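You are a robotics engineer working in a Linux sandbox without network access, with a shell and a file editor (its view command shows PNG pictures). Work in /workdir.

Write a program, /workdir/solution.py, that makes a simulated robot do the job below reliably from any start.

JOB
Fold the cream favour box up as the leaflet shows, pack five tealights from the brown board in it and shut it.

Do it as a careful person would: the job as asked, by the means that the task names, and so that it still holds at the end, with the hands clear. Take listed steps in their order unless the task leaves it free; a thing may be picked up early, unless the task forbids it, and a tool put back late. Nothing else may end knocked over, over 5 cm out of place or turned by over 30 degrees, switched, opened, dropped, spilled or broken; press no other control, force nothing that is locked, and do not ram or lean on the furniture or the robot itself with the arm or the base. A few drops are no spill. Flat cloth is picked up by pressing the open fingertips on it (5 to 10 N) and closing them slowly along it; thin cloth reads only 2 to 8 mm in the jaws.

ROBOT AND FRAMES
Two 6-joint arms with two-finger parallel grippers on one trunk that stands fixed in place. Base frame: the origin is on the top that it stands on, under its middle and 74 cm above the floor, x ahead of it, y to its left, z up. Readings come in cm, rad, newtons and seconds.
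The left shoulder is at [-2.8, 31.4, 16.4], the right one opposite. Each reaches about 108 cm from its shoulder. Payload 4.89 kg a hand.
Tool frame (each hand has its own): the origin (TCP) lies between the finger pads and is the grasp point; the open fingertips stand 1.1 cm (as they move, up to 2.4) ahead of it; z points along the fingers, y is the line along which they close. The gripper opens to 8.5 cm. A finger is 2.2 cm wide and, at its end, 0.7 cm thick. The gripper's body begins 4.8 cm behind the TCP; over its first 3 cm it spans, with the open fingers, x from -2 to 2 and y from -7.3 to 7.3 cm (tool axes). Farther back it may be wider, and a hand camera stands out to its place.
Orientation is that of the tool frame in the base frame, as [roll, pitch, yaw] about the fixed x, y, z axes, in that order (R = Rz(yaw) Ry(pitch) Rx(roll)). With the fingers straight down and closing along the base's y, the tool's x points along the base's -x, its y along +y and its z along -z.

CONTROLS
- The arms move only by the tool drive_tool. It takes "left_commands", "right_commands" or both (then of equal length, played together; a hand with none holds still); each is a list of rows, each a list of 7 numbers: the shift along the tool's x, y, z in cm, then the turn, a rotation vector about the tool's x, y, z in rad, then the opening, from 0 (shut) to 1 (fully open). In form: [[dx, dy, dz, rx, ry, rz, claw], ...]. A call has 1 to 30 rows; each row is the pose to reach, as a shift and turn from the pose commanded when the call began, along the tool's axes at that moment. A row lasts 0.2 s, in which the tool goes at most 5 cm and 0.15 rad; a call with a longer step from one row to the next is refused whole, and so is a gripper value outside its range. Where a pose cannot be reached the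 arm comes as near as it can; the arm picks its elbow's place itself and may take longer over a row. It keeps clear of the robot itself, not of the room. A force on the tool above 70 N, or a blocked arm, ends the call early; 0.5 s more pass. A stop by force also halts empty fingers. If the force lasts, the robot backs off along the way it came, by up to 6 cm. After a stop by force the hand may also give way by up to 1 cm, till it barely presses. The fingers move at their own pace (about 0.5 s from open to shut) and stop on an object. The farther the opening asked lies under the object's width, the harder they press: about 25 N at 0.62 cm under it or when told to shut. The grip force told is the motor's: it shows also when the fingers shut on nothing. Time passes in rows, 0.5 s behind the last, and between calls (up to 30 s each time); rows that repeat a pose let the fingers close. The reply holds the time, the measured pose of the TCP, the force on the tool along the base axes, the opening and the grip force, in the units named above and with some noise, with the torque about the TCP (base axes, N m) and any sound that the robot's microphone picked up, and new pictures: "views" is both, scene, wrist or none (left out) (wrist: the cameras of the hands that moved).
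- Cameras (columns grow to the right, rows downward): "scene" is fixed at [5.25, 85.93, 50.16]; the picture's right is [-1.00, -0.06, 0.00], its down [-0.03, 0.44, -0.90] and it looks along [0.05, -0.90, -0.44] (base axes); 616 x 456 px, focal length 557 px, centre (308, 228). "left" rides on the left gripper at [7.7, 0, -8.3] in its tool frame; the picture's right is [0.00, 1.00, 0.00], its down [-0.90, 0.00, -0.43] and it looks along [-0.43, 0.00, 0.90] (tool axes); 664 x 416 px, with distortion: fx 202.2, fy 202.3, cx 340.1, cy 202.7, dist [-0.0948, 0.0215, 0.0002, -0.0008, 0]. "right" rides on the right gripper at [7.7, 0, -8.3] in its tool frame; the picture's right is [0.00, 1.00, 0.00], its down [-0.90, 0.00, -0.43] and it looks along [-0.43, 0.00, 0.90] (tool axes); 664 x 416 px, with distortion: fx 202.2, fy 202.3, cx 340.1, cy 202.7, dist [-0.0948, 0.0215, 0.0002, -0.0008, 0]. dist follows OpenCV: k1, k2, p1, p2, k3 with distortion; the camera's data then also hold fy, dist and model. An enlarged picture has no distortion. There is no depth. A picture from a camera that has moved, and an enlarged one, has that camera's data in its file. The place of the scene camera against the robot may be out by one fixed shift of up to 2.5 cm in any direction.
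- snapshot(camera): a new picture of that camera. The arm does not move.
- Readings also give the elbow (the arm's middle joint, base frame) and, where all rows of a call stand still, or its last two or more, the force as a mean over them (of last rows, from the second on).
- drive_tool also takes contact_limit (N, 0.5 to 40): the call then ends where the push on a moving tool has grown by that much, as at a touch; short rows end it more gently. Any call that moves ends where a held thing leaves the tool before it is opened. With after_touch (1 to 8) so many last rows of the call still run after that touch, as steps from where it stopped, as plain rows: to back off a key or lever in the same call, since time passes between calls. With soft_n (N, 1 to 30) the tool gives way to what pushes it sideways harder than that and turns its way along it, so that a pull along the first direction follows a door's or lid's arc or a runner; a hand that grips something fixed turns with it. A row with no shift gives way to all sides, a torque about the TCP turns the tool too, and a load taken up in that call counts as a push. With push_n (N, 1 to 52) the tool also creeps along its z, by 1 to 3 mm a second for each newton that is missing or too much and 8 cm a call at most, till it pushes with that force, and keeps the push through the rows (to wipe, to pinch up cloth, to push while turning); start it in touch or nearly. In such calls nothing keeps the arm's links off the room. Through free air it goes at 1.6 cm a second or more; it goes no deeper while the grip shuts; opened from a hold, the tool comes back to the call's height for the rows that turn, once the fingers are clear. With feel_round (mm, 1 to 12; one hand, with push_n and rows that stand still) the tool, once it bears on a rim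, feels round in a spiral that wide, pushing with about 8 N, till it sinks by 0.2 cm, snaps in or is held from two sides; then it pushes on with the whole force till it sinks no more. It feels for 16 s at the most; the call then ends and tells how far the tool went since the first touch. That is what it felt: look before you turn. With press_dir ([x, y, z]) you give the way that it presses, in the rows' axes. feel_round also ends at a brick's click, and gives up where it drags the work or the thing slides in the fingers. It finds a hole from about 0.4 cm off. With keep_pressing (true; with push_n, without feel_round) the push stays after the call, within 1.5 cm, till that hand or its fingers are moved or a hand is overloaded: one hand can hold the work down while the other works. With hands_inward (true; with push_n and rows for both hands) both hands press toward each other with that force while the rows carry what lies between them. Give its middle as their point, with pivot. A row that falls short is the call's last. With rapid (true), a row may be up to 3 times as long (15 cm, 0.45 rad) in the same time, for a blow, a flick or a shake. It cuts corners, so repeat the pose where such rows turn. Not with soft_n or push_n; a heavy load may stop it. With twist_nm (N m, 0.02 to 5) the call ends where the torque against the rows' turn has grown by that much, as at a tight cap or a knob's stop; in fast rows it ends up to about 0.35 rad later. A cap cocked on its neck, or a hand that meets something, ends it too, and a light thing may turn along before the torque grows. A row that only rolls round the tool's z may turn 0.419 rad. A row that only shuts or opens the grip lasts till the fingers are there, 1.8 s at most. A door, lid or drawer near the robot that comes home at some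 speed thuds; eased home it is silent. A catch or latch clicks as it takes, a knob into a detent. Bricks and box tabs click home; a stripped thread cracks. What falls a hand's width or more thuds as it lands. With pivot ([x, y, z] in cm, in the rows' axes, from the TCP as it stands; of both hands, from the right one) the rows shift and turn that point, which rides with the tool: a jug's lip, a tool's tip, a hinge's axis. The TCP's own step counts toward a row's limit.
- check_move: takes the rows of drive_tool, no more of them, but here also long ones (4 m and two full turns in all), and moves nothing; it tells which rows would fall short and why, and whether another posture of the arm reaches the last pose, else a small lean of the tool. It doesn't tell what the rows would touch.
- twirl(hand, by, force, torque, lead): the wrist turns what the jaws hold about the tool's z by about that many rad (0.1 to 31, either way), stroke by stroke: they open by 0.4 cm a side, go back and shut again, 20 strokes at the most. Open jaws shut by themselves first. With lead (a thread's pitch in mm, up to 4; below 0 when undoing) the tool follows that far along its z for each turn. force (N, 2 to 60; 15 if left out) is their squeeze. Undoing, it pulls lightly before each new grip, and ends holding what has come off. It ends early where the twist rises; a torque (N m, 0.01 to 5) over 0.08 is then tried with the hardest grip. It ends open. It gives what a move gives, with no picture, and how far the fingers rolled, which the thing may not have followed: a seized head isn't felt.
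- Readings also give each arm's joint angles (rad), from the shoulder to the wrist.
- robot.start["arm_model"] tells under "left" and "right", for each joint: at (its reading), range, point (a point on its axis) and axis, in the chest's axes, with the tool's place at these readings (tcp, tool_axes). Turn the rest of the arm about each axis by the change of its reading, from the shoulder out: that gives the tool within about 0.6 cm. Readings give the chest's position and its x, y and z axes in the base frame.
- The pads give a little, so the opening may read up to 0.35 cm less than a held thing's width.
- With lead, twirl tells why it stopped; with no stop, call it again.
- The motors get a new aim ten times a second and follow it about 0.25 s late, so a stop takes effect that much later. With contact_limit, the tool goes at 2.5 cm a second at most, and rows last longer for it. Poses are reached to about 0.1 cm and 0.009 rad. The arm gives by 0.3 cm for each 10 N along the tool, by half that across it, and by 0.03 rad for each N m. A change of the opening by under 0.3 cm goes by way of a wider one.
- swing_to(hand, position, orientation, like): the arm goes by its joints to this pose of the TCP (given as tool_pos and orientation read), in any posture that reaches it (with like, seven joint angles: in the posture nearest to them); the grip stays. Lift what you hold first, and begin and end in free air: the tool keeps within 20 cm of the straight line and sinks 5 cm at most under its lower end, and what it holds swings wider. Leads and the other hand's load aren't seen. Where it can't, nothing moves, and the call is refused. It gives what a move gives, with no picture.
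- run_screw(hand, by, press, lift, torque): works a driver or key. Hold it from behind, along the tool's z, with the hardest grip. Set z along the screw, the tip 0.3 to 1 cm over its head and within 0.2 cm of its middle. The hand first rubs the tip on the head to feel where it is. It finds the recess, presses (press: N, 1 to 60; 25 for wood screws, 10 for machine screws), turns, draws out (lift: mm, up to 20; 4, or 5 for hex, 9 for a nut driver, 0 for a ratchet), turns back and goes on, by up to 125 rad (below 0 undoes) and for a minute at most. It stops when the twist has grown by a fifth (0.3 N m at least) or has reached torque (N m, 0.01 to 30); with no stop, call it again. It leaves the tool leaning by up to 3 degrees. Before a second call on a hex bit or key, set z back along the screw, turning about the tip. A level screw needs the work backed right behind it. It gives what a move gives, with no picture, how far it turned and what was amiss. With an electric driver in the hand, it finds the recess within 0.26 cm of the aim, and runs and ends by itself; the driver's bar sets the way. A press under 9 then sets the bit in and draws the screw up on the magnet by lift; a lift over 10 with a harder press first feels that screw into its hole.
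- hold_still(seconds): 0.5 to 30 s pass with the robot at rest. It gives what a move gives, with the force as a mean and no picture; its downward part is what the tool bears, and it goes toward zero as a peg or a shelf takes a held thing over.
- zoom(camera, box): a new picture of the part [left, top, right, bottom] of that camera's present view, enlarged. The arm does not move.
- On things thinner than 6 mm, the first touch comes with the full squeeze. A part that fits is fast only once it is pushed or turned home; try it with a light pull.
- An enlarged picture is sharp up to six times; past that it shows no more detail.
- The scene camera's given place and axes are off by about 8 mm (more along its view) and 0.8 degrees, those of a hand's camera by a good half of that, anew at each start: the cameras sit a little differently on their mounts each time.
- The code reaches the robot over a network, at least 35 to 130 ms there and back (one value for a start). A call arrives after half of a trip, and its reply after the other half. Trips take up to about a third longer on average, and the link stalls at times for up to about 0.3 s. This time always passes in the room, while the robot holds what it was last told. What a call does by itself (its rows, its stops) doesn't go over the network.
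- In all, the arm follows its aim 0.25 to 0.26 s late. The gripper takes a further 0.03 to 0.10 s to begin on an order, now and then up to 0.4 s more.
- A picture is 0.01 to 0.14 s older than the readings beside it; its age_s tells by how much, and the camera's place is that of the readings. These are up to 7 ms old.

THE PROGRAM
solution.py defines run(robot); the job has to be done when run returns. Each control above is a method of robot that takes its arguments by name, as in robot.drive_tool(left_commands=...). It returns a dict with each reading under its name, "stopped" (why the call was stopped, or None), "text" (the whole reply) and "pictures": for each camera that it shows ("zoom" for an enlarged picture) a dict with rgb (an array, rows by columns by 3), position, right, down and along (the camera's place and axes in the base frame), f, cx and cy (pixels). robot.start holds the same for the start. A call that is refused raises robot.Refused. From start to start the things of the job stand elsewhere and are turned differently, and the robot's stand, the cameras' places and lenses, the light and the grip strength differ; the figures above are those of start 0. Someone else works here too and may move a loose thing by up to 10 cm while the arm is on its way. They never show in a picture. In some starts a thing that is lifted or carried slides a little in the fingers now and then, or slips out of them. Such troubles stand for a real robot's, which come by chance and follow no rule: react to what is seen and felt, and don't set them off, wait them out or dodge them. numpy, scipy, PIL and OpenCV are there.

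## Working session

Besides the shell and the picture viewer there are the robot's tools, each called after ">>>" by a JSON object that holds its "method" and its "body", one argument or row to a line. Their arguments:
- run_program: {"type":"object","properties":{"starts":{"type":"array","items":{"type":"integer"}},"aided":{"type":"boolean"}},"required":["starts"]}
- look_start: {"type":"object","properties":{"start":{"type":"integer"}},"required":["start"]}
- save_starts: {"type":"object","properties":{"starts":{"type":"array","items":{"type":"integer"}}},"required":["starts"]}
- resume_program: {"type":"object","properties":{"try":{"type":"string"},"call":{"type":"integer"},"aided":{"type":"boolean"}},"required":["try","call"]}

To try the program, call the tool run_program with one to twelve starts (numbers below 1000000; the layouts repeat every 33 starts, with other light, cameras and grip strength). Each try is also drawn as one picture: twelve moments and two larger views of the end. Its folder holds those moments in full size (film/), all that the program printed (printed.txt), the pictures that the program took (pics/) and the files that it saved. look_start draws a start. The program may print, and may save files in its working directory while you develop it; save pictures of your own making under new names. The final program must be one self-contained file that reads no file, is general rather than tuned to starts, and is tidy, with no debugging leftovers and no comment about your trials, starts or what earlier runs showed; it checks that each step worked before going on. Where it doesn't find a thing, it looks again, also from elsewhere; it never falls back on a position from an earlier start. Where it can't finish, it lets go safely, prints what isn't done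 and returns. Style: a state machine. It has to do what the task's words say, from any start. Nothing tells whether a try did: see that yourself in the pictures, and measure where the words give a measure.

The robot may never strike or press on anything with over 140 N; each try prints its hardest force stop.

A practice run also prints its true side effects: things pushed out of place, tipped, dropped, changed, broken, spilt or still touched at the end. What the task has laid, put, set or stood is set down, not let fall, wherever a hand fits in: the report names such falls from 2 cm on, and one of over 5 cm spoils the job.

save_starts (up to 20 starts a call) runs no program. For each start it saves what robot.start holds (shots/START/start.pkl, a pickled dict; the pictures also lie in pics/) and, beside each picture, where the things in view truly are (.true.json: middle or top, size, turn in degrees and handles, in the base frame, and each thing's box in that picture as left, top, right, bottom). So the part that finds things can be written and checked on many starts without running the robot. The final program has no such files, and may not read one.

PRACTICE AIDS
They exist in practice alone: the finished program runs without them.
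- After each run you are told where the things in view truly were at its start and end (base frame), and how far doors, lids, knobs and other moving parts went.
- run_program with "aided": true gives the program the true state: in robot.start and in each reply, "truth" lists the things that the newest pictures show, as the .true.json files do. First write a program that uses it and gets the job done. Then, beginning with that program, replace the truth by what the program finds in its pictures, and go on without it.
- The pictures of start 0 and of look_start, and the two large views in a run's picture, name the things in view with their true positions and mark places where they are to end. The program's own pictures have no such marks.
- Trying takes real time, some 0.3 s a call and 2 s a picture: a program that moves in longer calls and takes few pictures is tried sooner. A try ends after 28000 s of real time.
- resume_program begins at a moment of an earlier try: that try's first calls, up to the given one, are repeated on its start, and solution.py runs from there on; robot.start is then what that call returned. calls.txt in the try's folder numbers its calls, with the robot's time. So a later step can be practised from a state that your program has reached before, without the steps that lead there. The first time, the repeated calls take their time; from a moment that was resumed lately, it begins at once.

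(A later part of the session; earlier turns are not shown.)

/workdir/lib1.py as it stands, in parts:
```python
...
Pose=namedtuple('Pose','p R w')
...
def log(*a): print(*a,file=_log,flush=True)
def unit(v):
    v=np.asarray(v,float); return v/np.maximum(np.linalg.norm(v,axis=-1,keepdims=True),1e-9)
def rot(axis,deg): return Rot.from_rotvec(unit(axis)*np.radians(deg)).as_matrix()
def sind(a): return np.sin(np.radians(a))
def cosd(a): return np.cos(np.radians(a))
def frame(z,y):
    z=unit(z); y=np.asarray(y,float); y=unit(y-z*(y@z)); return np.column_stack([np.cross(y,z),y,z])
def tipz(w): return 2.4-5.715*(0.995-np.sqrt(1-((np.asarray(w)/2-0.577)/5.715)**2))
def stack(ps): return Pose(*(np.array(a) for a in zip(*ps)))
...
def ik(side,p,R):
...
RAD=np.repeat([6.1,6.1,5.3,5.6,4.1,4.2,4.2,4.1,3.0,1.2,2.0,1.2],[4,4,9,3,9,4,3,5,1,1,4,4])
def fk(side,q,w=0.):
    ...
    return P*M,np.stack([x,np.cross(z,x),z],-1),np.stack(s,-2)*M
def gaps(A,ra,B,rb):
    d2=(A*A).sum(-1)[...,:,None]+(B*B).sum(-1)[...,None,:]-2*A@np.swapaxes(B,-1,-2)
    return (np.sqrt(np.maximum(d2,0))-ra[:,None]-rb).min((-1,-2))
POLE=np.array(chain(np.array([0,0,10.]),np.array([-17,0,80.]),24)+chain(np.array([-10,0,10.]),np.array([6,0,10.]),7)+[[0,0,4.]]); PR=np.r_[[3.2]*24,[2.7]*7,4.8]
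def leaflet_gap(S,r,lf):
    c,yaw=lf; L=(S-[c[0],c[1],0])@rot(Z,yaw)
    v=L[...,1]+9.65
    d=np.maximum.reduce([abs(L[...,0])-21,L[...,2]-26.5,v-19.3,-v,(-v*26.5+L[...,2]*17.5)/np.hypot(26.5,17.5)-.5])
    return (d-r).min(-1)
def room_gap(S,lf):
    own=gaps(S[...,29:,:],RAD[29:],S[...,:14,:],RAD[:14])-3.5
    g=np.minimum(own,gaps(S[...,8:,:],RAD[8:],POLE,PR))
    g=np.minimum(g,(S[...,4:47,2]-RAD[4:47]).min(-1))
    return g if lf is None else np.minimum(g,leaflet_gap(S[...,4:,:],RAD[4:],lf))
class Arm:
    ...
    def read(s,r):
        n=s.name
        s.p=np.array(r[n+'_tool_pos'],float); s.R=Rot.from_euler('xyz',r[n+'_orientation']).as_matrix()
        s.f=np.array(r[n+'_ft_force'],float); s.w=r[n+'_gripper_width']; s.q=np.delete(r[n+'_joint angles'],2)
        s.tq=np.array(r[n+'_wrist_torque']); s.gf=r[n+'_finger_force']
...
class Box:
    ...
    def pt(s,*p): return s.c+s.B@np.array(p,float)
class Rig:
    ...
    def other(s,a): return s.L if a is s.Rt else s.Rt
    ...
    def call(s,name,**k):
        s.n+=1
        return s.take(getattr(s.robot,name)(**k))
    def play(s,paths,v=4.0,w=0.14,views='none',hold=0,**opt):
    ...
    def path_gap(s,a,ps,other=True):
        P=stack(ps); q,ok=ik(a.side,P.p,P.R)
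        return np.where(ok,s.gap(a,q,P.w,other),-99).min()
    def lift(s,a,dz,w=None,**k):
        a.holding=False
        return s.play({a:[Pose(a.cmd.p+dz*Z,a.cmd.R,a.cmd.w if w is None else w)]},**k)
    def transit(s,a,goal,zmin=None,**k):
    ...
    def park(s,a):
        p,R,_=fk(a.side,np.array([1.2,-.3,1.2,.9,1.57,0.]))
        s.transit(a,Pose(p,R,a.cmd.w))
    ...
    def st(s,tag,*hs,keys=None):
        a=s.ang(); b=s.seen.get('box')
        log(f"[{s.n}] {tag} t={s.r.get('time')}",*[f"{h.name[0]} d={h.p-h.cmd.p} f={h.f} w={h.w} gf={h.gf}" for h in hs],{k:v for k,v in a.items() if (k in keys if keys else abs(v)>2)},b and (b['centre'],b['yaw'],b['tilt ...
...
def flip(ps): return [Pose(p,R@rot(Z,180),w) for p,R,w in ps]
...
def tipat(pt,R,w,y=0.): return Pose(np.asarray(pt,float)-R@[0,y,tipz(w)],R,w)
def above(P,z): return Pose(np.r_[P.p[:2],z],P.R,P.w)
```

```bash
cd /workdir; python3 - <<'E'
s=open('lib1.py').read()
a=s.index('def gaps('); b=s.index('POLE=')
s=s[:a]+'''def gaps(A,ra,B,rb):
    A=A.astype('f'); B=B.astype('f')
    d=A@np.swapaxes(-2*B,-1,-2); d+=(A*A).sum(-1)[...,:,None]; d+=(B*B).sum(-1)[...,None,:]
    np.sqrt(np.abs(d,out=d),out=d); d-=(ra[:,None]+rb).astype('f')
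    return d.reshape(*d.shape[:-2],-1).min(-1)
'''+s[b:]
open('lib1.py','w').write(s)
E
cat > plan1.py <<'E'
def rz(a):
    c,s=cosd(a),sind(a); o=0*c; return np.stack([np.stack([c,-s,o],-1),np.stack([s,c,o],-1),np.stack([o,o,o+1],-1)],-2)
def vframe(z,y):
    z=unit(z); y=unit(y-z*(y*z).sum(-1,keepdims=True)); return np.stack([np.cross(y,z),y,z],-1)
def mv(R,p): return (R@np.asarray(p,float)[...,None])[...,0]
def rect(x0,x1,y0,y1): return [(x0,y0),(x1,y0),(x1,y1),(x0,y1)]
PANELS={'base':(None,(0,0),X,rect(-8.66,8.66,-6.69,6.66)),
 'front':('base',(0,-6.69),-Y,rect(-8.66,8.66,-11.98,-6.69)),'top':('front',(0,-11.98),-Y,rect(-8.66,8.66,-12.66,-11.98)),
 'inner':('top',(0,-12.66),-Y,rect(-8.3,8.3,-17.9,-12.66)),'back':('base',(0,6.66),Y,rect(-8.66,8.66,6.66,11.94)),
 'lid':('back',(0,11.94),Y,rect(-8.18,8.18,11.94,24.25)),'flap':('lid',(0,24.25),Y,[(-8.1,24.25),(8.1,24.25),(7,28.7),(-7,28.7)])}
for s,n in ((-1,'L'),(1,'R')):
    PANELS['side'+n]=('base',(s*8.66,0),s*X,rect(s*8.66,s*13.92,-6.31,6.31))
    PANELS['wing'+n]=('lid',(s*8.18,0),s*X,[(s*x,y) for x,y in ((8.18,12.5),(10.6,14.5),(12.2,18),(12.2,22.5),(8.18,23.8))])
    for e,m in ((-1,'F'),(1,'B')): PANELS['ear'+n+m]=('side'+n,(0,e*6.31),e*Y,[(s*x,e*y) for x,y in ((9,6.31),(13.7,6.31),(13.7,10.7),(12.2,12.2),(9,12.2))])
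def spot(name,p,ang):
    p=np.array(p,float)
    while name!='base':
        parent,h,u,_=PANELS[name]; h=np.array([*h,.15]); p=h+(p-h)@rot(np.cross(u,Z),ang.get(name,0)).T; name=parent
    return p
def outline(poly,step):
    P=np.array(poly,float); return np.concatenate([np.linspace(a,b,int(np.linalg.norm(b-a)/step)+1,endpoint=False) for a,b in zip(P,np.roll(P,-1,0))])
def shape(ang,step=2.2):
    P=np.concatenate([spot(n,np.c_[o,.15+0*o[:,0]],ang) for n,v in PANELS.items() for o in [outline(v[3],step)]])
    return thin(P)
def thin(P,cell=1.5): return P[np.unique(np.round(P/cell),axis=0,return_index=True)[1]]
CORN=np.array([[a,b,0] for a in (1.1,-1.1) for b in (.65,-.65)])
Mark=namedtuple('Mark','pt w ang n',defaults=(None,))
def place(R,m,d):
    """TCP position (box frame) for tool rotations R"""
    C=CORN@np.swapaxes(R,-1,-2)
    if m.n is not None:
        off=((C@m.n).max(-1)+np.maximum(0,-2*(R[...,2]@m.n)))[...,None]*m.n
    else:
        off=np.take_along_axis(C,(C@(-d-Z)).argmax(-1)[...,None,None],-2)[...,0,:]-m.w/2*R[...,1]*np.sign(R[...,1]@d)[...,None]
    return m.pt-off-tipz(m.w)*R[...,2]
def hover(m,z): return m._replace(pt=np.r_[m.pt[:2],z])
class Op:
    def __init__(s,name,marks,d,t,hold,lu=(-10,-2),lv=(-25,25),faces=(0,1,2,3),line=5,hz=.3):
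        s.__dict__.update(locals()); s.d=np.array(d,float); s.e=np.cross(Z,s.d)
        s.shapes=[shape(m.ang) for m in marks]; s.all=thin(np.concatenate(s.shapes)); s.shapes=[np.r_[P[P[:,2]>1.5],[[0,0,-50]]] for P in s.shapes]
        s.raised=thin(np.concatenate(s.shapes))
    def bounds(s): return np.array([s.t,s.lu,s.lv,(0,len(s.faces)-.001),s.hold[:2],s.hold[2:],(-.6,.6),(-.6,.6),(-180,180)],float).T
    def tool(s,V): return vframe(-(Z+np.tan(np.radians(V[...,1,None]))*s.d+np.tan(np.radians(V[...,2,None]))*s.e),rz(90.*np.array(s.faces)[V[...,3].astype(int)])@s.d)
    def work(s,V,m):
        R=s.tool(V); return Pose(place(R,m,s.d)+V[...,0,None]*abs(s.e),R,m.w)
    def holder(s,V,dz=0):
        R=vframe(-(Z+V[...,6,None]*X+V[...,7,None]*Y),rz(V[...,8])@Y); low=(CORN@np.swapaxes(R,-1,-2))[...,2].min(-1)
        return Pose(np.stack([V[...,4],V[...,5],s.hz-low+dz],-1)-tipz(0)*R[...,2],R,0.)
def rectd(P,c,yaw,hx,hy):
    L=abs((P[...,:2]-c[:2])@rot(Z,yaw)[:2,:2])-[hx,hy]; return np.linalg.norm(np.maximum(L,0),axis=-1)+np.minimum(L.max(-1),0)
def box_gap(wd,Bp,P):
    W=P@np.swapaxes(rz(Bp[:,2]),1,2); W[...,:2]+=Bp[:,None,:2]; z=P[:,2]; up=z>.8
    g=np.minimum(leaflet_gap(W,0,wd['lf']),np.maximum(rectd(W,*wd['board'],8.5,12),z-3).min(-1))
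    g=np.minimum(g,(np.linalg.norm(W[...,:2],axis=-1)-5+20*~up).min(-1))
    if (z>6.5).any(): g=np.minimum(g,gaps(W[:,z>6.5],0*z[z>6.5],POLE,PR))
    for y in (42,-42): g=np.minimum(g,(np.linalg.norm(W[...,:2]-[6,y],axis=-1)-7+7*~up).min(-1))
    return np.minimum(g,np.minimum(wd['edge']-Bp[:,0]-8,Bp[:,0]-3))
def arm_at(wd,side,Bp,P):
    B=rz(Bp[:,2]); q,ok=ik(side,mv(B,P.p)+Bp*[1,1,0],B@P.R); S=fk(side,q,P.w+0*q[:,0])[2]
    g=np.minimum(room_gap(S,wd['lf']),gaps(S[:,36:],RAD[36:],np.c_[wd['tl'],[1.5]*len(wd['tl'])],np.full(len(wd['tl']),2.5))+1)
    return S,np.where(ok,g,-20),(S-(Bp*[1,1,0])[:,None])@B
def score(wd,op,side,V,floor):
    Bp,V=V[:,:3],V[:,3:]; pen=.15*(V[:,6]**2+V[:,7]**2)+1e-4*V[:,2]**2
    g=np.minimum(2.5,2+op.line-abs(V[:,4:6]@op.e[:2]-(op.marks[0].pt+V[:,0,None]*abs(op.e))@op.e))
    g=np.minimum(g,2.5+10*(.65-np.hypot(V[:,6],V[:,7])))
    SH,gh,loc=arm_at(wd,-side,Bp,op.holder(V)); g=np.minimum.reduce([g,gh,gaps(loc[:,36:],RAD[36:],op.raised,0*op.raised[:,0])+1.2])
    idx=np.arange(len(g))
    for m,P in zip(op.marks,op.shapes):
        k=g[idx]-pen[idx]>floor; idx=idx[k]
        if not len(idx): break
        S,gw,loc=arm_at(wd,side,Bp[idx],op.work(V[idx],m))
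        g[idx]=np.minimum.reduce([g[idx],gw,gaps(S[:,17:],RAD[17:],SH[idx],RAD),gaps(S[:,:17],RAD[:17],SH[idx,17:],RAD[17:]),gaps(loc[:,36:47],RAD[36:47],P,0*P[:,0])+2])
    return g-pen
def search(fn,lo,hi,good,seed=None,n0=1200,iters=14):
    rng=np.random.default_rng(0); V=rng.uniform(lo,hi,(n0,len(lo))); E=V[:0]; es=np.zeros(0)
    if seed is not None: V[0]=np.clip(seed,lo,hi)
    for it in range(iters):
        sc=np.r_[es,fn(V,es[-1] if len(es) else -15)]; V=np.r_[E,V]; i=np.argsort(-sc)[:40]; E,es=V[i],sc[i]
        if es[0]>good: break
        V=np.clip(E[rng.integers(0,40,400)]+rng.normal(size=(400,len(lo)))*(hi-lo)*.15*.85**it*(rng.random((400,len(lo)))<.4),lo,hi)
    return es[0],E[0]
def solve(wd,op,b,free):
    b0=np.array([*b.c[:2],b.yaw]); span=np.array([14,16,50.])*free; lo,hi=op.bounds(); lo=np.r_[b0-span,lo]; hi=np.r_[b0+span,hi]; out=[]
    now=shape(op.marks[0].ang); g0=min(.5,box_gap(wd,b0[None],now)[0]); gb=box_gap(wd,b0[None],op.all)[0]+1.5
    for side in (1,-1):
        def fn(V,floor):
            if not free: return np.minimum(gb,score(wd,op,side,V,floor))
            g=box_gap(wd,V[:,:3],op.all)+1; pen=np.linalg.norm((V[:,:3]-b0)*[1,1,.25],axis=1)*.02; k=g-pen>floor
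            if k.any():
                for a in (.33,.67): g[k]=np.minimum(g[k],box_gap(wd,b0+(V[k,:3]-b0)*a,now)-g0+2.2)
                g[k]=np.minimum(g[k],score(wd,op,side,V[k],floor))
            return g-pen
        out.append((*search(fn,lo,hi,2.4 if not free else 2.3,n0=3000 if free else 1200,iters=20 if free else 12),side))
        if out[-1][0]>2.3: break
    return max(out,key=lambda o:o[0])
def edge(name,L,th,ang,push=0,drop=0,key=None):
    _,h,u,_=PANELS[name]; a={**ang,**({name:th} if key is None else key(th))}
    return Mark(spot(name,np.r_[h,0]+(L-push)*u+ang.get('off',0),a)-drop*Z,0.,a)
LEN={'side':5.26,'wing':4.0,'flap':4.45}
def flap_op(name,ang,top):
    L=LEN[name[:4]]; u=PANELS[name][2]; E=lambda *k:edge(name,L,k[0],ang,*k[1:])
    marks=[E(0,-1),E(60,1.1),E(top,1.1),hover(E(0,-1),9),hover(E(top*.5,-1),9)]
    t={'side':(-5,5),'wing':(19.3,21.3),'flap':(-5,5)}[name[:4]]
    return Op(name,marks,u,t,(-6.5,6.5,-4.5,4.5) if name[:4]=='side' else (-6,6,13.5,22))
def ear_mark(name,th,ang,r=4.4,back=0):
    s=1 if name[3]=='R' else -1; e=1 if name[4]=='B' else -1; a={**ang,name:th}
    p=spot(name,[s*11.9,e*(6.31+r),-back],a); n=spot(name,[s*11.9,e*(6.31+r),1-back],a)-p
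    return Mark(p,0.,a,n)
def ear_op(name,ang,top):
    E=lambda th,**k:ear_mark(name,th,ang,**k)
    marks=[E(0,back=1.5),E(50),E(95),E(top),hover(E(0,back=1.5),9),hover(E(70,back=1),9)]
    return Op(name,marks,PANELS['side'+name[3]][2],(0,0),(-6.5,6.5,-4.5,10) if name[4]=='F' else (-6.5,6.5,-10,4.5),lu=(-20,20),lv=(-20,20),line=30)
def wall_mark(al,th,ang,push=0,drop=0): return edge('inner',5.24,th,ang,push,drop,lambda th:{'front':al,'top':th/2,'inner':th/2})
def tuck_mark(y,z,w,ang): return Mark(np.array([0,y+.65,z]),w,{**ang,'front':90,'top':90,'inner':45})
def front_op(ang):
    W=lambda *k:wall_mark(k[0],k[1],ang,*k[2:])
    marks=[W(0,0,-1),W(0,55,0,1),W(40,55,1.2),W(90,55,1.2),tuck_mark(-2.6,5.9,6,ang),tuck_mark(-5.8,1.8,1,ang),hover(W(0,0,-1),9),hover(tuck_mark(-5,0,3,ang),9)]
    return Op('front',marks,-Y,(-5,5),(-6,6,1.5,5),lu=(-8,-1),faces=(0,2))
E
cat > ops2.py <<'E'
class Job:
    def __init__(s,g,wd): s.g=g; s.wd=wd; g.lf=wd['lf']; s.ang={}
    def look(s):
        for c in ('left','right','scene'):
            s.g.call('snapshot',camera=c)
            if 'box' in s.g.seen: break
        t=s.g.seen['box']; s.b=Box(t['centre'],t['yaw']); return s.b
    def clear_for(s,a,ps):
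        g=s.g; o=g.other(a)
        if g.path_gap(a,ps)>min(1.5,g.path_gap(a,ps,False)-.1): return
        g.park(o)
    def goto(s,a,P):
        g=s.g
        if a.cmd.p[2]<13: g.lift(a,13-a.cmd.p[2]) if g.path_gap(a,[above(a.cmd,13)])>0 else None
        try: g.transit(a,P)
        except RuntimeError:
            log('no path, parking other'); g.park(g.other(a)); g.transit(a,P)
    def move_box(s,to):
        g=s.g; b=s.b; dv=to.c-b.c; best=[]
        up=[n for n in 'LR' if s.ang.get('side'+n,0)>50]; n=int(max(np.linalg.norm(dv)/1,abs(to.yaw-b.yaw)/3))+2
        mid=[Box(b.c+dv*t,b.yaw+(to.yaw-b.yaw)*t) for t in np.linspace(0,1,n)]
        for a in (g.Rt,g.L):
          for lean in (0,-15,15):
            if up:
              for k in up:
                sg=1 if k=='R' else -1; R=rot(X,lean)@rot(Y,sg*(90-s.ang['side'+k])*.7)@frame(-Z,X); pt=spot('side'+k,[sg*11.3,0,.15],s.ang)
                P=lambda dz,w:Pose(pt-R[:,2]*2.4+dz*Z,R,w)
                ps=b([P(7,3),P(0,3),P(0,0),P(0,0),P(0,0)])+[m([P(0,0)])[0] for m in mid]+to([P(0,0),P(0,3),P(0,3),P(7,3)])
                best+=[(min(3,g.path_gap(a,x,False))-abs(lean)*.01,len(best)+i,a,x) for i,x in enumerate((ps,flip(ps)))]
            else:
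                e=b.B.T@np.cross(Z,dv); R=rot(e,lean)@frame(-Z,e); P=lambda h:tipat([0,0,h+1.1*abs(sind(lean))],R,5)
                ps=b([P(9),P(.6),P(-.3),P(-.3),P(-.3)])+[m([P(-.3)])[0] for m in mid]+to([P(-.3),P(-.3),P(.5),P(9)])
                best+=[(min(3,g.path_gap(a,x,False))-abs(lean)*.01,len(best)+i,a,x) for i,x in enumerate((ps,flip(ps)))]
        sc,_,a,ps=max(best,key=lambda k:k[0]); s.clear_for(a,ps); s.goto(a,ps[0]); g.play({a:ps[1:]}); s.look()
        log('moved',a.name,round(sc,1),'want',to.c,round(to.yaw),'got',s.b.c,s.b.yaw)
    def setup(s,op):
        g=s.g; s.look()
        for it in range(4):
            t=time.time(); sc,V,side=solve(s.wd,op,s.b,0); log(op.name,'fixed',round(sc,1),side,V,round(time.time()-t,1))
            if sc>1.3: break
            sc,V,side=solve(s.wd,op,s.b,1); log(op.name,'free',round(sc,1),side,V,round(time.time()-t,1)); s.move_box(Box(V[:2],V[2]))
        else: raise RuntimeError('no room')
        V=V[3:]; s.op=op; s.V=V; s.a=a=g.Rt if side==1 else g.L; s.h=h=g.other(a); b=s.b
        H=b([op.holder(V,dz) for dz in (9,.4,-1.1)]); s.clear_for(h,H); s.goto(h,H[0]); g.play({h:H[1:]},hold=1); h.holding=True
        g.st('hold',h); s.goto(a,s.P([hover(op.marks[0],9)])[0])
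    def P(s,ms,off=0): return s.b([s.op.work(s.V,m._replace(pt=m.pt+off)) for m in ms])
    def go(s,ms,tag=None,off=0,**k):
        s.g.play({s.a:s.P(ms,off)},views='wrist' if tag else 'none',**k)
        f=s.b.B.T@s.a.f
        if tag: log(f'  [{s.g.n}]',tag,'f',np.round([f@s.op.d,f@s.op.e,f[2]],1),'w',s.a.w,'hf',s.h.f,{k:v for k,v in s.g.ang().items() if abs(v)>2 and abs(v-s.last.get(k,0))>1.5},s.g.seen.get('box',{}).get('centre')); s.last.update(s.g.ang())
        return f
    last={}
    def finish(s):
        g=s.g; g.lift(s.h,9); s.h.holding=False
    def preload(s,E,N,push=.45):
        f=s.go([hover(E(0,-.9),.4),E(0,-.9,.1)],hold=1); off=np.clip(f[2]-3,-4,10)/30*Z
        for it in range(4):
            f=s.go([E(0,0,.1),E(0,push,.1)][it>0:],'preload',off,hold=1,v=.6); n=f@s.op.d
            off=off+s.op.d*(n-N)/30
            if n>5: break
        return off
    def fold_flap(s,name,top,rest,dwell=8,N=16):
        ang=s.ang; s.setup(flap_op(name,ang,top)); L=LEN[name[:4]]; E=lambda *k:edge(name,L,k[0],ang,*k[1:])
        off=s.preload(E,N)
        s.go([E(t,.45,.1) for t in (0,0,3,7,12,17,22,28,34)],'stroke1',off,hold=1)
        s.go([E(30,-.8),E(12,-1,.9)],'rest',off,hold=1)
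        s.go([E(t,.3,.95) for t in (11,11,16,22,29,36,43,50)],'stroke2',off)
        s.go([E(t,1.1) for t in np.linspace(55,top,12)],'over',hold=1)
        if dwell: s.g.call('hold_still',seconds=dwell)
        s.go([E(t,1.1) for t in np.linspace(top,rest+10,6)]+[E(rest-10,-1),hover(E(rest-10,-1),9)],'released')
        s.ang={**ang,name:rest}; s.finish()
    def fold_ear(s,name,top,rest,dwell=8):
        ang=s.ang; s.setup(ear_op(name,ang,top)); E=lambda th,**k:ear_mark(name,th,ang,**k)
        s.go([E(0,back=1.5),E(0,back=.3)]+[E(t) for t in np.linspace(0,top,13)],'over',hold=1)
        if dwell: s.g.call('hold_still',seconds=dwell)
        s.go([E(t) for t in np.linspace(top,rest-5,6)]+[E(70,back=1),hover(E(70,back=1),9)],'released')
        s.ang={**ang,name:rest}; s.finish()
    def fold_front(s):
        ang=s.ang; s.setup(front_op(ang)); W=lambda *k:wall_mark(k[0],k[1],ang,*k[2:]); E=lambda *k:W(0,*k); T=lambda *k:tuck_mark(*k,ang)
        off=s.preload(E,16)
        s.go([E(t,.45,.1) for t in (0,0,3,7,12,17,22,28)],'stroke1',off)
        s.go([E(t,.45,.1) for t in (34,41,48)],'stroke1',off,hold=1)
        s.go([E(42,-.8),E(12,-1,.9)],'rest',off,hold=1)
        s.go([E(t,.3,.95) for t in (10,10,16,22,29,36,43,50,55)],'stroke2',off)
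        s.go([W(al,55,1.2*al/35,1-al/35) for al in (5,12,20,27,35)],'rise')
        s.go([W(al,55,1.2) for al in (45,55,65)],'rise')
        s.go([W(al,55,1.2) for al in (73,80,86,90)],'up')
        s.go([W(90,th,1.2) for th in (62,70,78,85)],'over')
        s.go([T(-2.6,6,w) for w in (0,1,2,3,4,5,6)],'open',hold=1)
        s.go([T(-2.6,5.2,6),T(-2.6,4.5,6),T(-2.6,4.5,5.1),T(-2.6,4.4,4.3)],'catch',hold=1)
        for ps in (((-2.95,3.7),(-3.35,3.1),(-3.8,2.6)),((-4.3,2.2),(-4.8,2.0),(-5.3,1.8))):
            s.go([T(y,z,y+6.86) for y,z in ps],'tuck',hold=1)
        s.go([T(-5.85,1.8,1)],'tuck',hold=1); a=s.a; s.g.play({a:[a.cmd._replace(w=0)]},hold=3); s.go([T(-4.85,1.8,3)],'let go',hold=2)
        s.go([hover(T(-4.85,1.8,3),9)],'done'); s.ang={**ang,'front':90,'top':90,'inner':90,'sideL':90,'sideR':90,'earLF':90,'earRF':90}; s.finish()
def world(lf,board,edge=65): return dict(lf=(np.array(lf[:2]),lf[2]),board=(np.array(board[:2]),board[2]),edge=edge,tl=np.array(board[:2])+np.array([[0,0],[4.5,8],[-4.5,8],[4.5,-8],[-4.5,-8]])@rot(Z,board[2])[:2,:2].T)
E
cat > e8.py <<'E'
def run(robot):
    g=Rig(robot); L,Rt=g.L,g.Rt; j=Job(g,world((47.9,2.0,-90),(15.9,-22.6,-110)))
    g.play({L:[above(L.cmd,42)],Rt:[above(Rt.cmd,42)]})
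    j.fold_flap('sideR',135,78); j.fold_flap('sideL',135,78)
    j.fold_ear('earRF',140,82); j.fold_ear('earLF',155,82,0); j.fold_ear('earRB',140,82); j.fold_ear('earLB',140,82)
    log('call',g.n); j.fold_front()
E
cat lib1.py plan1.py ops2.py e8.py > solution.py; cd tmp; cat > t1.py <<'E'
exec(open('../solution.py').read())
wd=world((47.9,2.0,-90),(15.9,-22.6,-110)); b=Box((13.4,22.5),3); ang={}
for op,new in ((lambda:flap_op('sideR',ang,135),{'sideR':78}),(lambda:flap_op('sideL',ang,135),{'sideL':78}),*[(lambda n=n:ear_op(n,ang,140),{n:82}) for n in ('earRF','earLF','earRB','earLB')],(lambda:front_op(ang),{})):
    op=op(); t=time.time(); r=solve(wd,op,b,0); print(op.name,r,time.time()-t)
    if r[0]<1.3: r=solve(wd,op,b,1); print(' free',r,time.time()-t); b=Box(r[1][:2],r[1][2])
    ang={**ang,**new}
E
OMP_NUM_THREADS=1 python3 t1.py
```

```text
sideR (np.float64(2.4334735688791627), array([ 13.4 ,  22.5 ,   3.  ,  -3.26,  -5.27, -21.12,   3.77,  -6.36,  -1.2 ,  -0.11,  -0.37,  75.4 ]), 1) 0.29578661918640137
sideL (np.float64(2.163507797915443), array([ 13.4 ,  22.5 ,   3.  ,  -4.61,  -5.46,  11.4 ,   3.21,   2.65,  -0.19,   0.18,  -0.48, 103.93]), -1) 2.860883951187134
earRF (np.float64(2.481173398112864), array([ 13.4 ,  22.5 ,   3.  ,   0.  ,  16.93,   6.51,   3.66,  -5.11,  -3.3 ,  -0.04,  -0.31, -58.64]), 1) 0.26986193656921387
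earLF (np.float64(2.461732115955932), array([  13.4 ,   22.5 ,    3.  ,    0.  ,   -0.78,    1.33,    3.99,    1.29,   -0.45,    0.33,   -0.23, -167.75]), -1) 2.031550645828247
earRB (np.float64(2.480962402328506), array([  13.4 ,   22.5 ,    3.  ,    0.  ,   20.  ,    1.  ,    0.99,   -3.52,   -1.72,   -0.27,   -0.23, -110.56]), 1) 0.5762076377868652
earLB (np.float64(-1.8921408707198537), array([  13.4 ,   22.5 ,    3.  ,    0.  ,   20.  ,   13.88,    0.7 ,    6.45,    4.5 ,    0.47,    0.6 , -128.58]), 1) 3.5735819339752197
 free (np.float64(2.316279159729695), array([ 15.7 ,  18.08,  19.21,   0.  ,  17.25,  13.63,   1.09,   6.5 , -10.  ,  -0.24,  -0.43,   8.94]), -1) 12.728611707687378
front (np.float64(2.2601909113458696), array([  15.7 ,   18.08,   19.21,   -3.48,   -1.84,   14.22,    1.47,    0.91,    3.8 ,    0.44,   -0.01, -113.75]), 1) 3.8126888275146484
```

```bash
cd /workdir; ls; wc -l lib1.py plan1.py ops2.py e8.py solution.py; cat lib1.py
```

```text
__pycache__
e1.py
e2.py
e3.py
e4.py
e5.py
e6.py
e7.py
e8.py
kin0.py
lib0.py
lib1.py
ops1.py
ops2.py
pics
plan1.py
runs
shots
solution.py
start0
tmp
tools
  171 lib1.py
  118 plan1.py
   95 ops2.py
    6 e8.py
  390 solution.py
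  780 total
import numpy as np, re, time, pickle, cv2
from collections import namedtuple
from scipy.spatial.transform import Rotation as Rot
np.set_printoptions(precision=2, suppress=True, linewidth=200)
X,Y,Z=np.eye(3)
Pose=namedtuple('Pose','p R w')
_log=open('log.txt','a')
def log(*a): print(*a,file=_log,flush=True)
def unit(v):
    v=np.asarray(v,float); return v/np.maximum(np.linalg.norm(v,axis=-1,keepdims=True),1e-9)
def rot(axis,deg): return Rot.from_rotvec(unit(axis)*np.radians(deg)).as_matrix()
def sind(a): return np.sin(np.radians(a))
def cosd(a): return np.cos(np.radians(a))
def frame(z,y):
    z=unit(z); y=np.asarray(y,float); y=unit(y-z*(y@z)); return np.column_stack([np.cross(y,z),y,z])
def tipz(w): return 2.4-5.715*(0.995-np.sqrt(1-((np.asarray(w)/2-0.577)/5.715)**2))
def stack(ps): return Pose(*(np.array(a) for a in zip(*ps)))
QLO=np.array([-2.96706,-1.65806,0.03491,-1.15192,-2.96706,-3.05433])+.05; QHI=np.array([2.96706,1.95477,2.86234,4.76475,2.96706,3.05433])-.05
def ik(side,p,R):
    M=np.array([1,side,1.]); p=p*M; zt=R[...,2]*M; xt=R[...,0]*M
    C=p-24.2*zt-[6,-42,16.4]; r=np.hypot(C[...,0],C[...,1])
    q1=np.arctan2(C[...,1],C[...,0])-np.arcsin(np.minimum(13.4/r,1))
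    d=np.stack([np.cos(q1),np.sin(q1),0*q1],-1); n=np.cross(Z,d)
    q5=np.arccos(np.clip((zt*n).sum(-1),-1,1)); a=unit(np.cross(zt,n))
    phi=np.arctan2(-a[...,2],(a*d).sum(-1)); W=C-10*a; u=(W*d).sum(-1); h=W[...,2]
    c=(u*u+h*h-42.5**2-39.2**2)/(2*42.5*39.2); q3=np.arccos(np.clip(c,-1,1))
    q2=np.arctan2(u,h)-np.arctan2(39.2*np.sin(q3),42.5+39.2*np.cos(q3))
    q4=(q2+q3-phi+1.335)%(2*np.pi)-1.335
    q6=np.arctan2((np.cross(-a,xt)*zt).sum(-1),(-a*xt).sum(-1))
    q=np.stack([q1,q2,q3,q4,q5,q6],-1)
    return q,(r>14)&(abs(c)<.97)&(q>QLO).all(-1)&(q<QHI).all(-1)&(np.sin(q5)>.3)
def chain(a,b,n): return [a+(b-a)*t for t in np.linspace(0,1,n)]
RAD=np.repeat([6.1,6.1,5.3,5.6,4.1,4.2,4.2,4.1,3.0,1.2,2.0,1.2],[4,4,9,3,9,4,3,5,1,1,4,4])
def fk(side,q,w=0.):
    q1,q2,q3,q4,q5,q6=[q[...,i,None] for i in range(6)]
    d=np.concatenate([np.cos(q1),np.sin(q1),0*q1],-1); n=np.cross(Z,d)
    B=np.array([6,-42,16.4])+0*d; u=np.sin(q2)*d+np.cos(q2)*Z; f=np.sin(q2+q3)*d+np.cos(q2+q3)*Z
    phi=q2+q3-q4; a=np.cos(phi)*d-np.sin(phi)*Z; b=-np.sin(phi)*d-np.cos(phi)*Z
    z=b*np.sin(q5)+n*np.cos(q5); x=-a*np.cos(q6)-np.cross(z,a)*np.sin(q6); y=np.cross(z,x)
    S=B+13.8*n; E=B+0.7*n+42.5*u; W=E+39.2*f; V=W+12.7*n; C=V+10*a; P=C+24.2*z
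    w=np.asarray(w,float)[...,None]; tip=P+tipz(w)*z
    s=chain(B-12*Z,B+2*Z,4)+chain(S-10*n,S+2*n,4)+chain(S+4*u,S+40*u,9)+chain(E+2*n,E+14*n,3)+chain(E+f,E+36*f,9)+chain(W-2*n,W+12*n,4)+chain(V+3*a,V+11*a,3)+chain(C-2*z,C+15.5*z,5)
    s+=[P+8.2*x-9.4*z,P+5.5*x-12*z]
    s+=[tip+k*(w/2+1.1)*y-5.2*z for k in (1,-1)]+[P+k*(w/4+3.2)*y-7.2*z for k in (1,-1)]+[tip+k*(w/2+.3)*y-h*z for k in (1,-1) for h in (1.2,3)]
    M=np.array([1,side,1.]); z=z*M; x=x*M
    return P*M,np.stack([x,np.cross(z,x),z],-1),np.stack(s,-2)*M
def gaps(A,ra,B,rb):
    A=A.astype('f'); B=B.astype('f')
    d=A@np.swapaxes(-2*B,-1,-2); d+=(A*A).sum(-1)[...,:,None]; d+=(B*B).sum(-1)[...,None,:]
    np.sqrt(np.abs(d,out=d),out=d); d-=(ra[:,None]+rb).astype('f')
    return d.reshape(*d.shape[:-2],-1).min(-1)
POLE=np.array(chain(np.array([0,0,10.]),np.array([-17,0,80.]),24)+chain(np.array([-10,0,10.]),np.array([6,0,10.]),7)+[[0,0,4.]]); PR=np.r_[[3.2]*24,[2.7]*7,4.8]
def leaflet_gap(S,r,lf):
    c,yaw=lf; L=(S-[c[0],c[1],0])@rot(Z,yaw)
    v=L[...,1]+9.65
    d=np.maximum.reduce([abs(L[...,0])-21,L[...,2]-26.5,v-19.3,-v,(-v*26.5+L[...,2]*17.5)/np.hypot(26.5,17.5)-.5])
    return (d-r).min(-1)
def room_gap(S,lf):
    own=gaps(S[...,29:,:],RAD[29:],S[...,:14,:],RAD[:14])-3.5
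    g=np.minimum(own,gaps(S[...,8:,:],RAD[8:],POLE,PR))
    g=np.minimum(g,(S[...,4:47,2]-RAD[4:47]).min(-1))
    return g if lf is None else np.minimum(g,leaflet_gap(S[...,4:,:],RAD[4:],lf))
class Arm:
    def __init__(s,name,r):
        s.name=name; s.side=1 if name=='right' else -1; s.read(r); s.cmd=Pose(s.p,s.R,8.5 if s.w>8.3 else s.w); s.holding=False
    def read(s,r):
        n=s.name
        s.p=np.array(r[n+'_tool_pos'],float); s.R=Rot.from_euler('xyz',r[n+'_orientation']).as_matrix()
        s.f=np.array(r[n+'_ft_force'],float); s.w=r[n+'_gripper_width']; s.q=np.delete(r[n+'_joint angles'],2)
        s.tq=np.array(r[n+'_wrist_torque']); s.gf=r[n+'_finger_force']
    def spheres(s): return fk(s.side,s.q,s.w)[2]
class Box:
    def __init__(s,c,yaw): s.c=np.array([c[0],c[1],0.]); s.yaw=yaw; s.B=rot(Z,yaw)
    def __call__(s,ps): return [Pose(s.c+s.B@p,s.B@R,w) for p,R,w in ps]
    def pt(s,*p): return s.c+s.B@np.array(p,float)
class Rig:
    def __init__(s,robot):
        s.robot=robot; s.r=robot.start; s.L=Arm('left',s.r); s.Rt=Arm('right',s.r); s.truth={}; s.tl=[]
        s.n=0; s.take(s.r); s.lf=None; s.extra=[]
    def other(s,a): return s.L if a is s.Rt else s.Rt
    def take(s,r):
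        s.r=r
        for h in (s.L,s.Rt):
            if h.name+'_tool_pos' in r: h.read(r)
        s.seen={}
        for t in r.get('truth') or []:
            n=t['name'].replace('cream favour ','').replace('box ',''); s.truth[n]=s.seen[n]=t
        tl=[t['centre'] for t in r.get('truth') or [] if t['name']=='tealight']
        if tl: s.tl=tl
        return r
    def call(s,name,**k):
        s.n+=1
        return s.take(getattr(s.robot,name)(**k))
    def play(s,paths,v=4.0,w=0.14,views='none',hold=0,**opt):
        paths=dict(paths)
        n=len(next(iter(paths.values())))
        for h in (s.L,s.Rt):
            if h.holding and h not in paths: paths[h]=[h.cmd]*n
        hs=list(paths); rows={h:[] for h in hs}; cur={h:h.cmd for h in hs}
        for i in range(n):
            k=1; rv={}
            for h in hs:
                a,b=cur[h],paths[h][i]; rv[h]=Rot.from_matrix(a.R.T@b.R).as_rotvec()
                k=max(k,int(np.ceil(np.linalg.norm(b.p-a.p)/v-1e-6)),int(np.ceil(np.linalg.norm(rv[h])/w-1e-6)))
            for h in hs:
                a,b=cur[h],paths[h][i]
                rows[h]+=[Pose(a.p+(b.p-a.p)*j/k,a.R@Rot.from_rotvec(rv[h]*j/k).as_matrix(),b.w) for j in range(1,k+1)]
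                cur[h]=b
        for h in hs: rows[h]+=[rows[h][-1]]*hold
        N=len(rows[hs[0]]); i=0
        while i<N:
            j=min(N,i+30)
            for h in hs:
                for m in range(i,j):
                    if np.linalg.norm(Rot.from_matrix(h.cmd.R.T@rows[h][m].R).as_rotvec())>2.6: j=m; break
            k={h.name+'_commands':[[*map(float,h.cmd.R.T@(p-h.cmd.p)),*map(float,Rot.from_matrix(h.cmd.R.T@R).as_rotvec()),float(np.clip(c/8.5,0,1))] for p,R,c in rows[h][i:j]] for h in hs}
            r=s.call('drive_tool',views=views if j==N else 'none',**k,**opt)
            if extra(r): log('   note:',extra(r))
            if r['stopped'] and 'left the tool' in r['stopped']:
                m=int(re.search(r'row (\d+)',r['stopped'])[1]); log('  lost at row',i+m,'of',N); s.lost=True
                for h in hs: h.cmd=Pose(h.p,h.R,h.cmd.w)
                i=min(i+m,j-1); continue
            for h in hs:
                h.cmd=rows[h][j-1]
                if r['stopped'] or 'push_n' in opt or np.linalg.norm(h.cmd.p-h.p)>2:
                    log('  resync',h.name,h.cmd.p,h.p); h.cmd=Pose(h.p,h.R,h.cmd.w)
            if r['stopped']: log('  stopped:',r['stopped'][:90]); break
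            i=j
        return r
    def gap(s,a,q,w,other=True):
        S=fk(a.side,q,w+0*q[...,0])[2]; g=room_gap(S,s.lf)
        return np.minimum(g,gaps(S,RAD,s.other(a).spheres(),RAD)) if other else g
    def path_gap(s,a,ps,other=True):
        P=stack(ps); q,ok=ik(a.side,P.p,P.R)
        return np.where(ok,s.gap(a,q,P.w,other),-99).min()
    def lift(s,a,dz,w=None,**k):
        a.holding=False
        return s.play({a:[Pose(a.cmd.p+dz*Z,a.cmd.R,a.cmd.w if w is None else w)]},**k)
    def transit(s,a,goal,zmin=None,**k):
        q1,ok=ik(a.side,goal.p,goal.R); q0=a.q; rng=np.random.default_rng(0); assert ok,goal
        floor=min(goal.p[2],a.p[2])-1 if zmin is None else zmin
        def line(u,v): return np.linspace(u,v,int(abs(u-v).max()/.05)+2)
        need=min(1,s.gap(a,q0,goal.w)-.3,s.gap(a,q1,goal.w)-.3); best=None
        for it in range(300):
            if it==0: Q=line(q0,q1)
            else:
                via=(q0+q1)/2+rng.normal(size=6)*[.3,.3,.3,.2,.2,.3]*(.5+it/100); Q=np.r_[line(q0,via),line(via,q1)]
            p,R,_=fk(a.side,Q)
            if s.gap(a,Q,goal.w).min()>need and p[:,2].min()>floor and (Q>QLO).all() and (Q<QHI).all() and np.sin(Q[:,4]).min()>.3: break
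        else: raise RuntimeError('no path')
        keep=[]; last=0
        for i in range(1,len(Q)):
            if i==len(Q)-1 or np.linalg.norm(p[i+1]-p[last])>4.8 or Rot.from_matrix(R[last].T@R[i+1]).magnitude()>.148: keep.append(i); last=i
        return s.play({a:[Pose(p[i],R[i],goal.w) for i in keep[:-1]]+[goal]},v=4.9,w=.149,**k)
    def park(s,a):
        p,R,_=fk(a.side,np.array([1.2,-.3,1.2,.9,1.57,0.]))
        s.transit(a,Pose(p,R,a.cmd.w))
    def ang(s): return {k.replace('left ','L').replace('right ','R'):t['now'] for k,t in s.seen.items() if 'now' in t}
    def box(s):
        t=s.truth['box']; return Box(t['centre'],t['yaw'])
    def st(s,tag,*hs,keys=None):
        a=s.ang(); b=s.seen.get('box')
        log(f"[{s.n}] {tag} t={s.r.get('time')}",*[f"{h.name[0]} d={h.p-h.cmd.p} f={h.f} w={h.w} gf={h.gf}" for h in hs],{k:v for k,v in a.items() if (k in keys if keys else abs(v)>2)},b and (b['centre'],b['yaw'],b['tilt']))
def extra(r):
    keys=('head pan','stops so far','time','left_','right_','chest','left joints','right joints','stopped in row')
    return ' | '.join(l for l in r['text'].split('\n') if not l.startswith(keys))[:200]
def flip(ps): return [Pose(p,R@rot(Z,180),w) for p,R,w in ps]
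def best_roll(g,a,ps,other=True):
    c=[(g.path_gap(a,x,other),i,x) for i,x in enumerate((ps,flip(ps)))]; log('  gaps',[round(float(k[0]),1) for k in c]); return max(c)[2]
def tipat(pt,R,w,y=0.): return Pose(np.asarray(pt,float)-R@[0,y,tipz(w)],R,w)
def above(P,z): return Pose(np.r_[P.p[:2],z],P.R,P.w)
```

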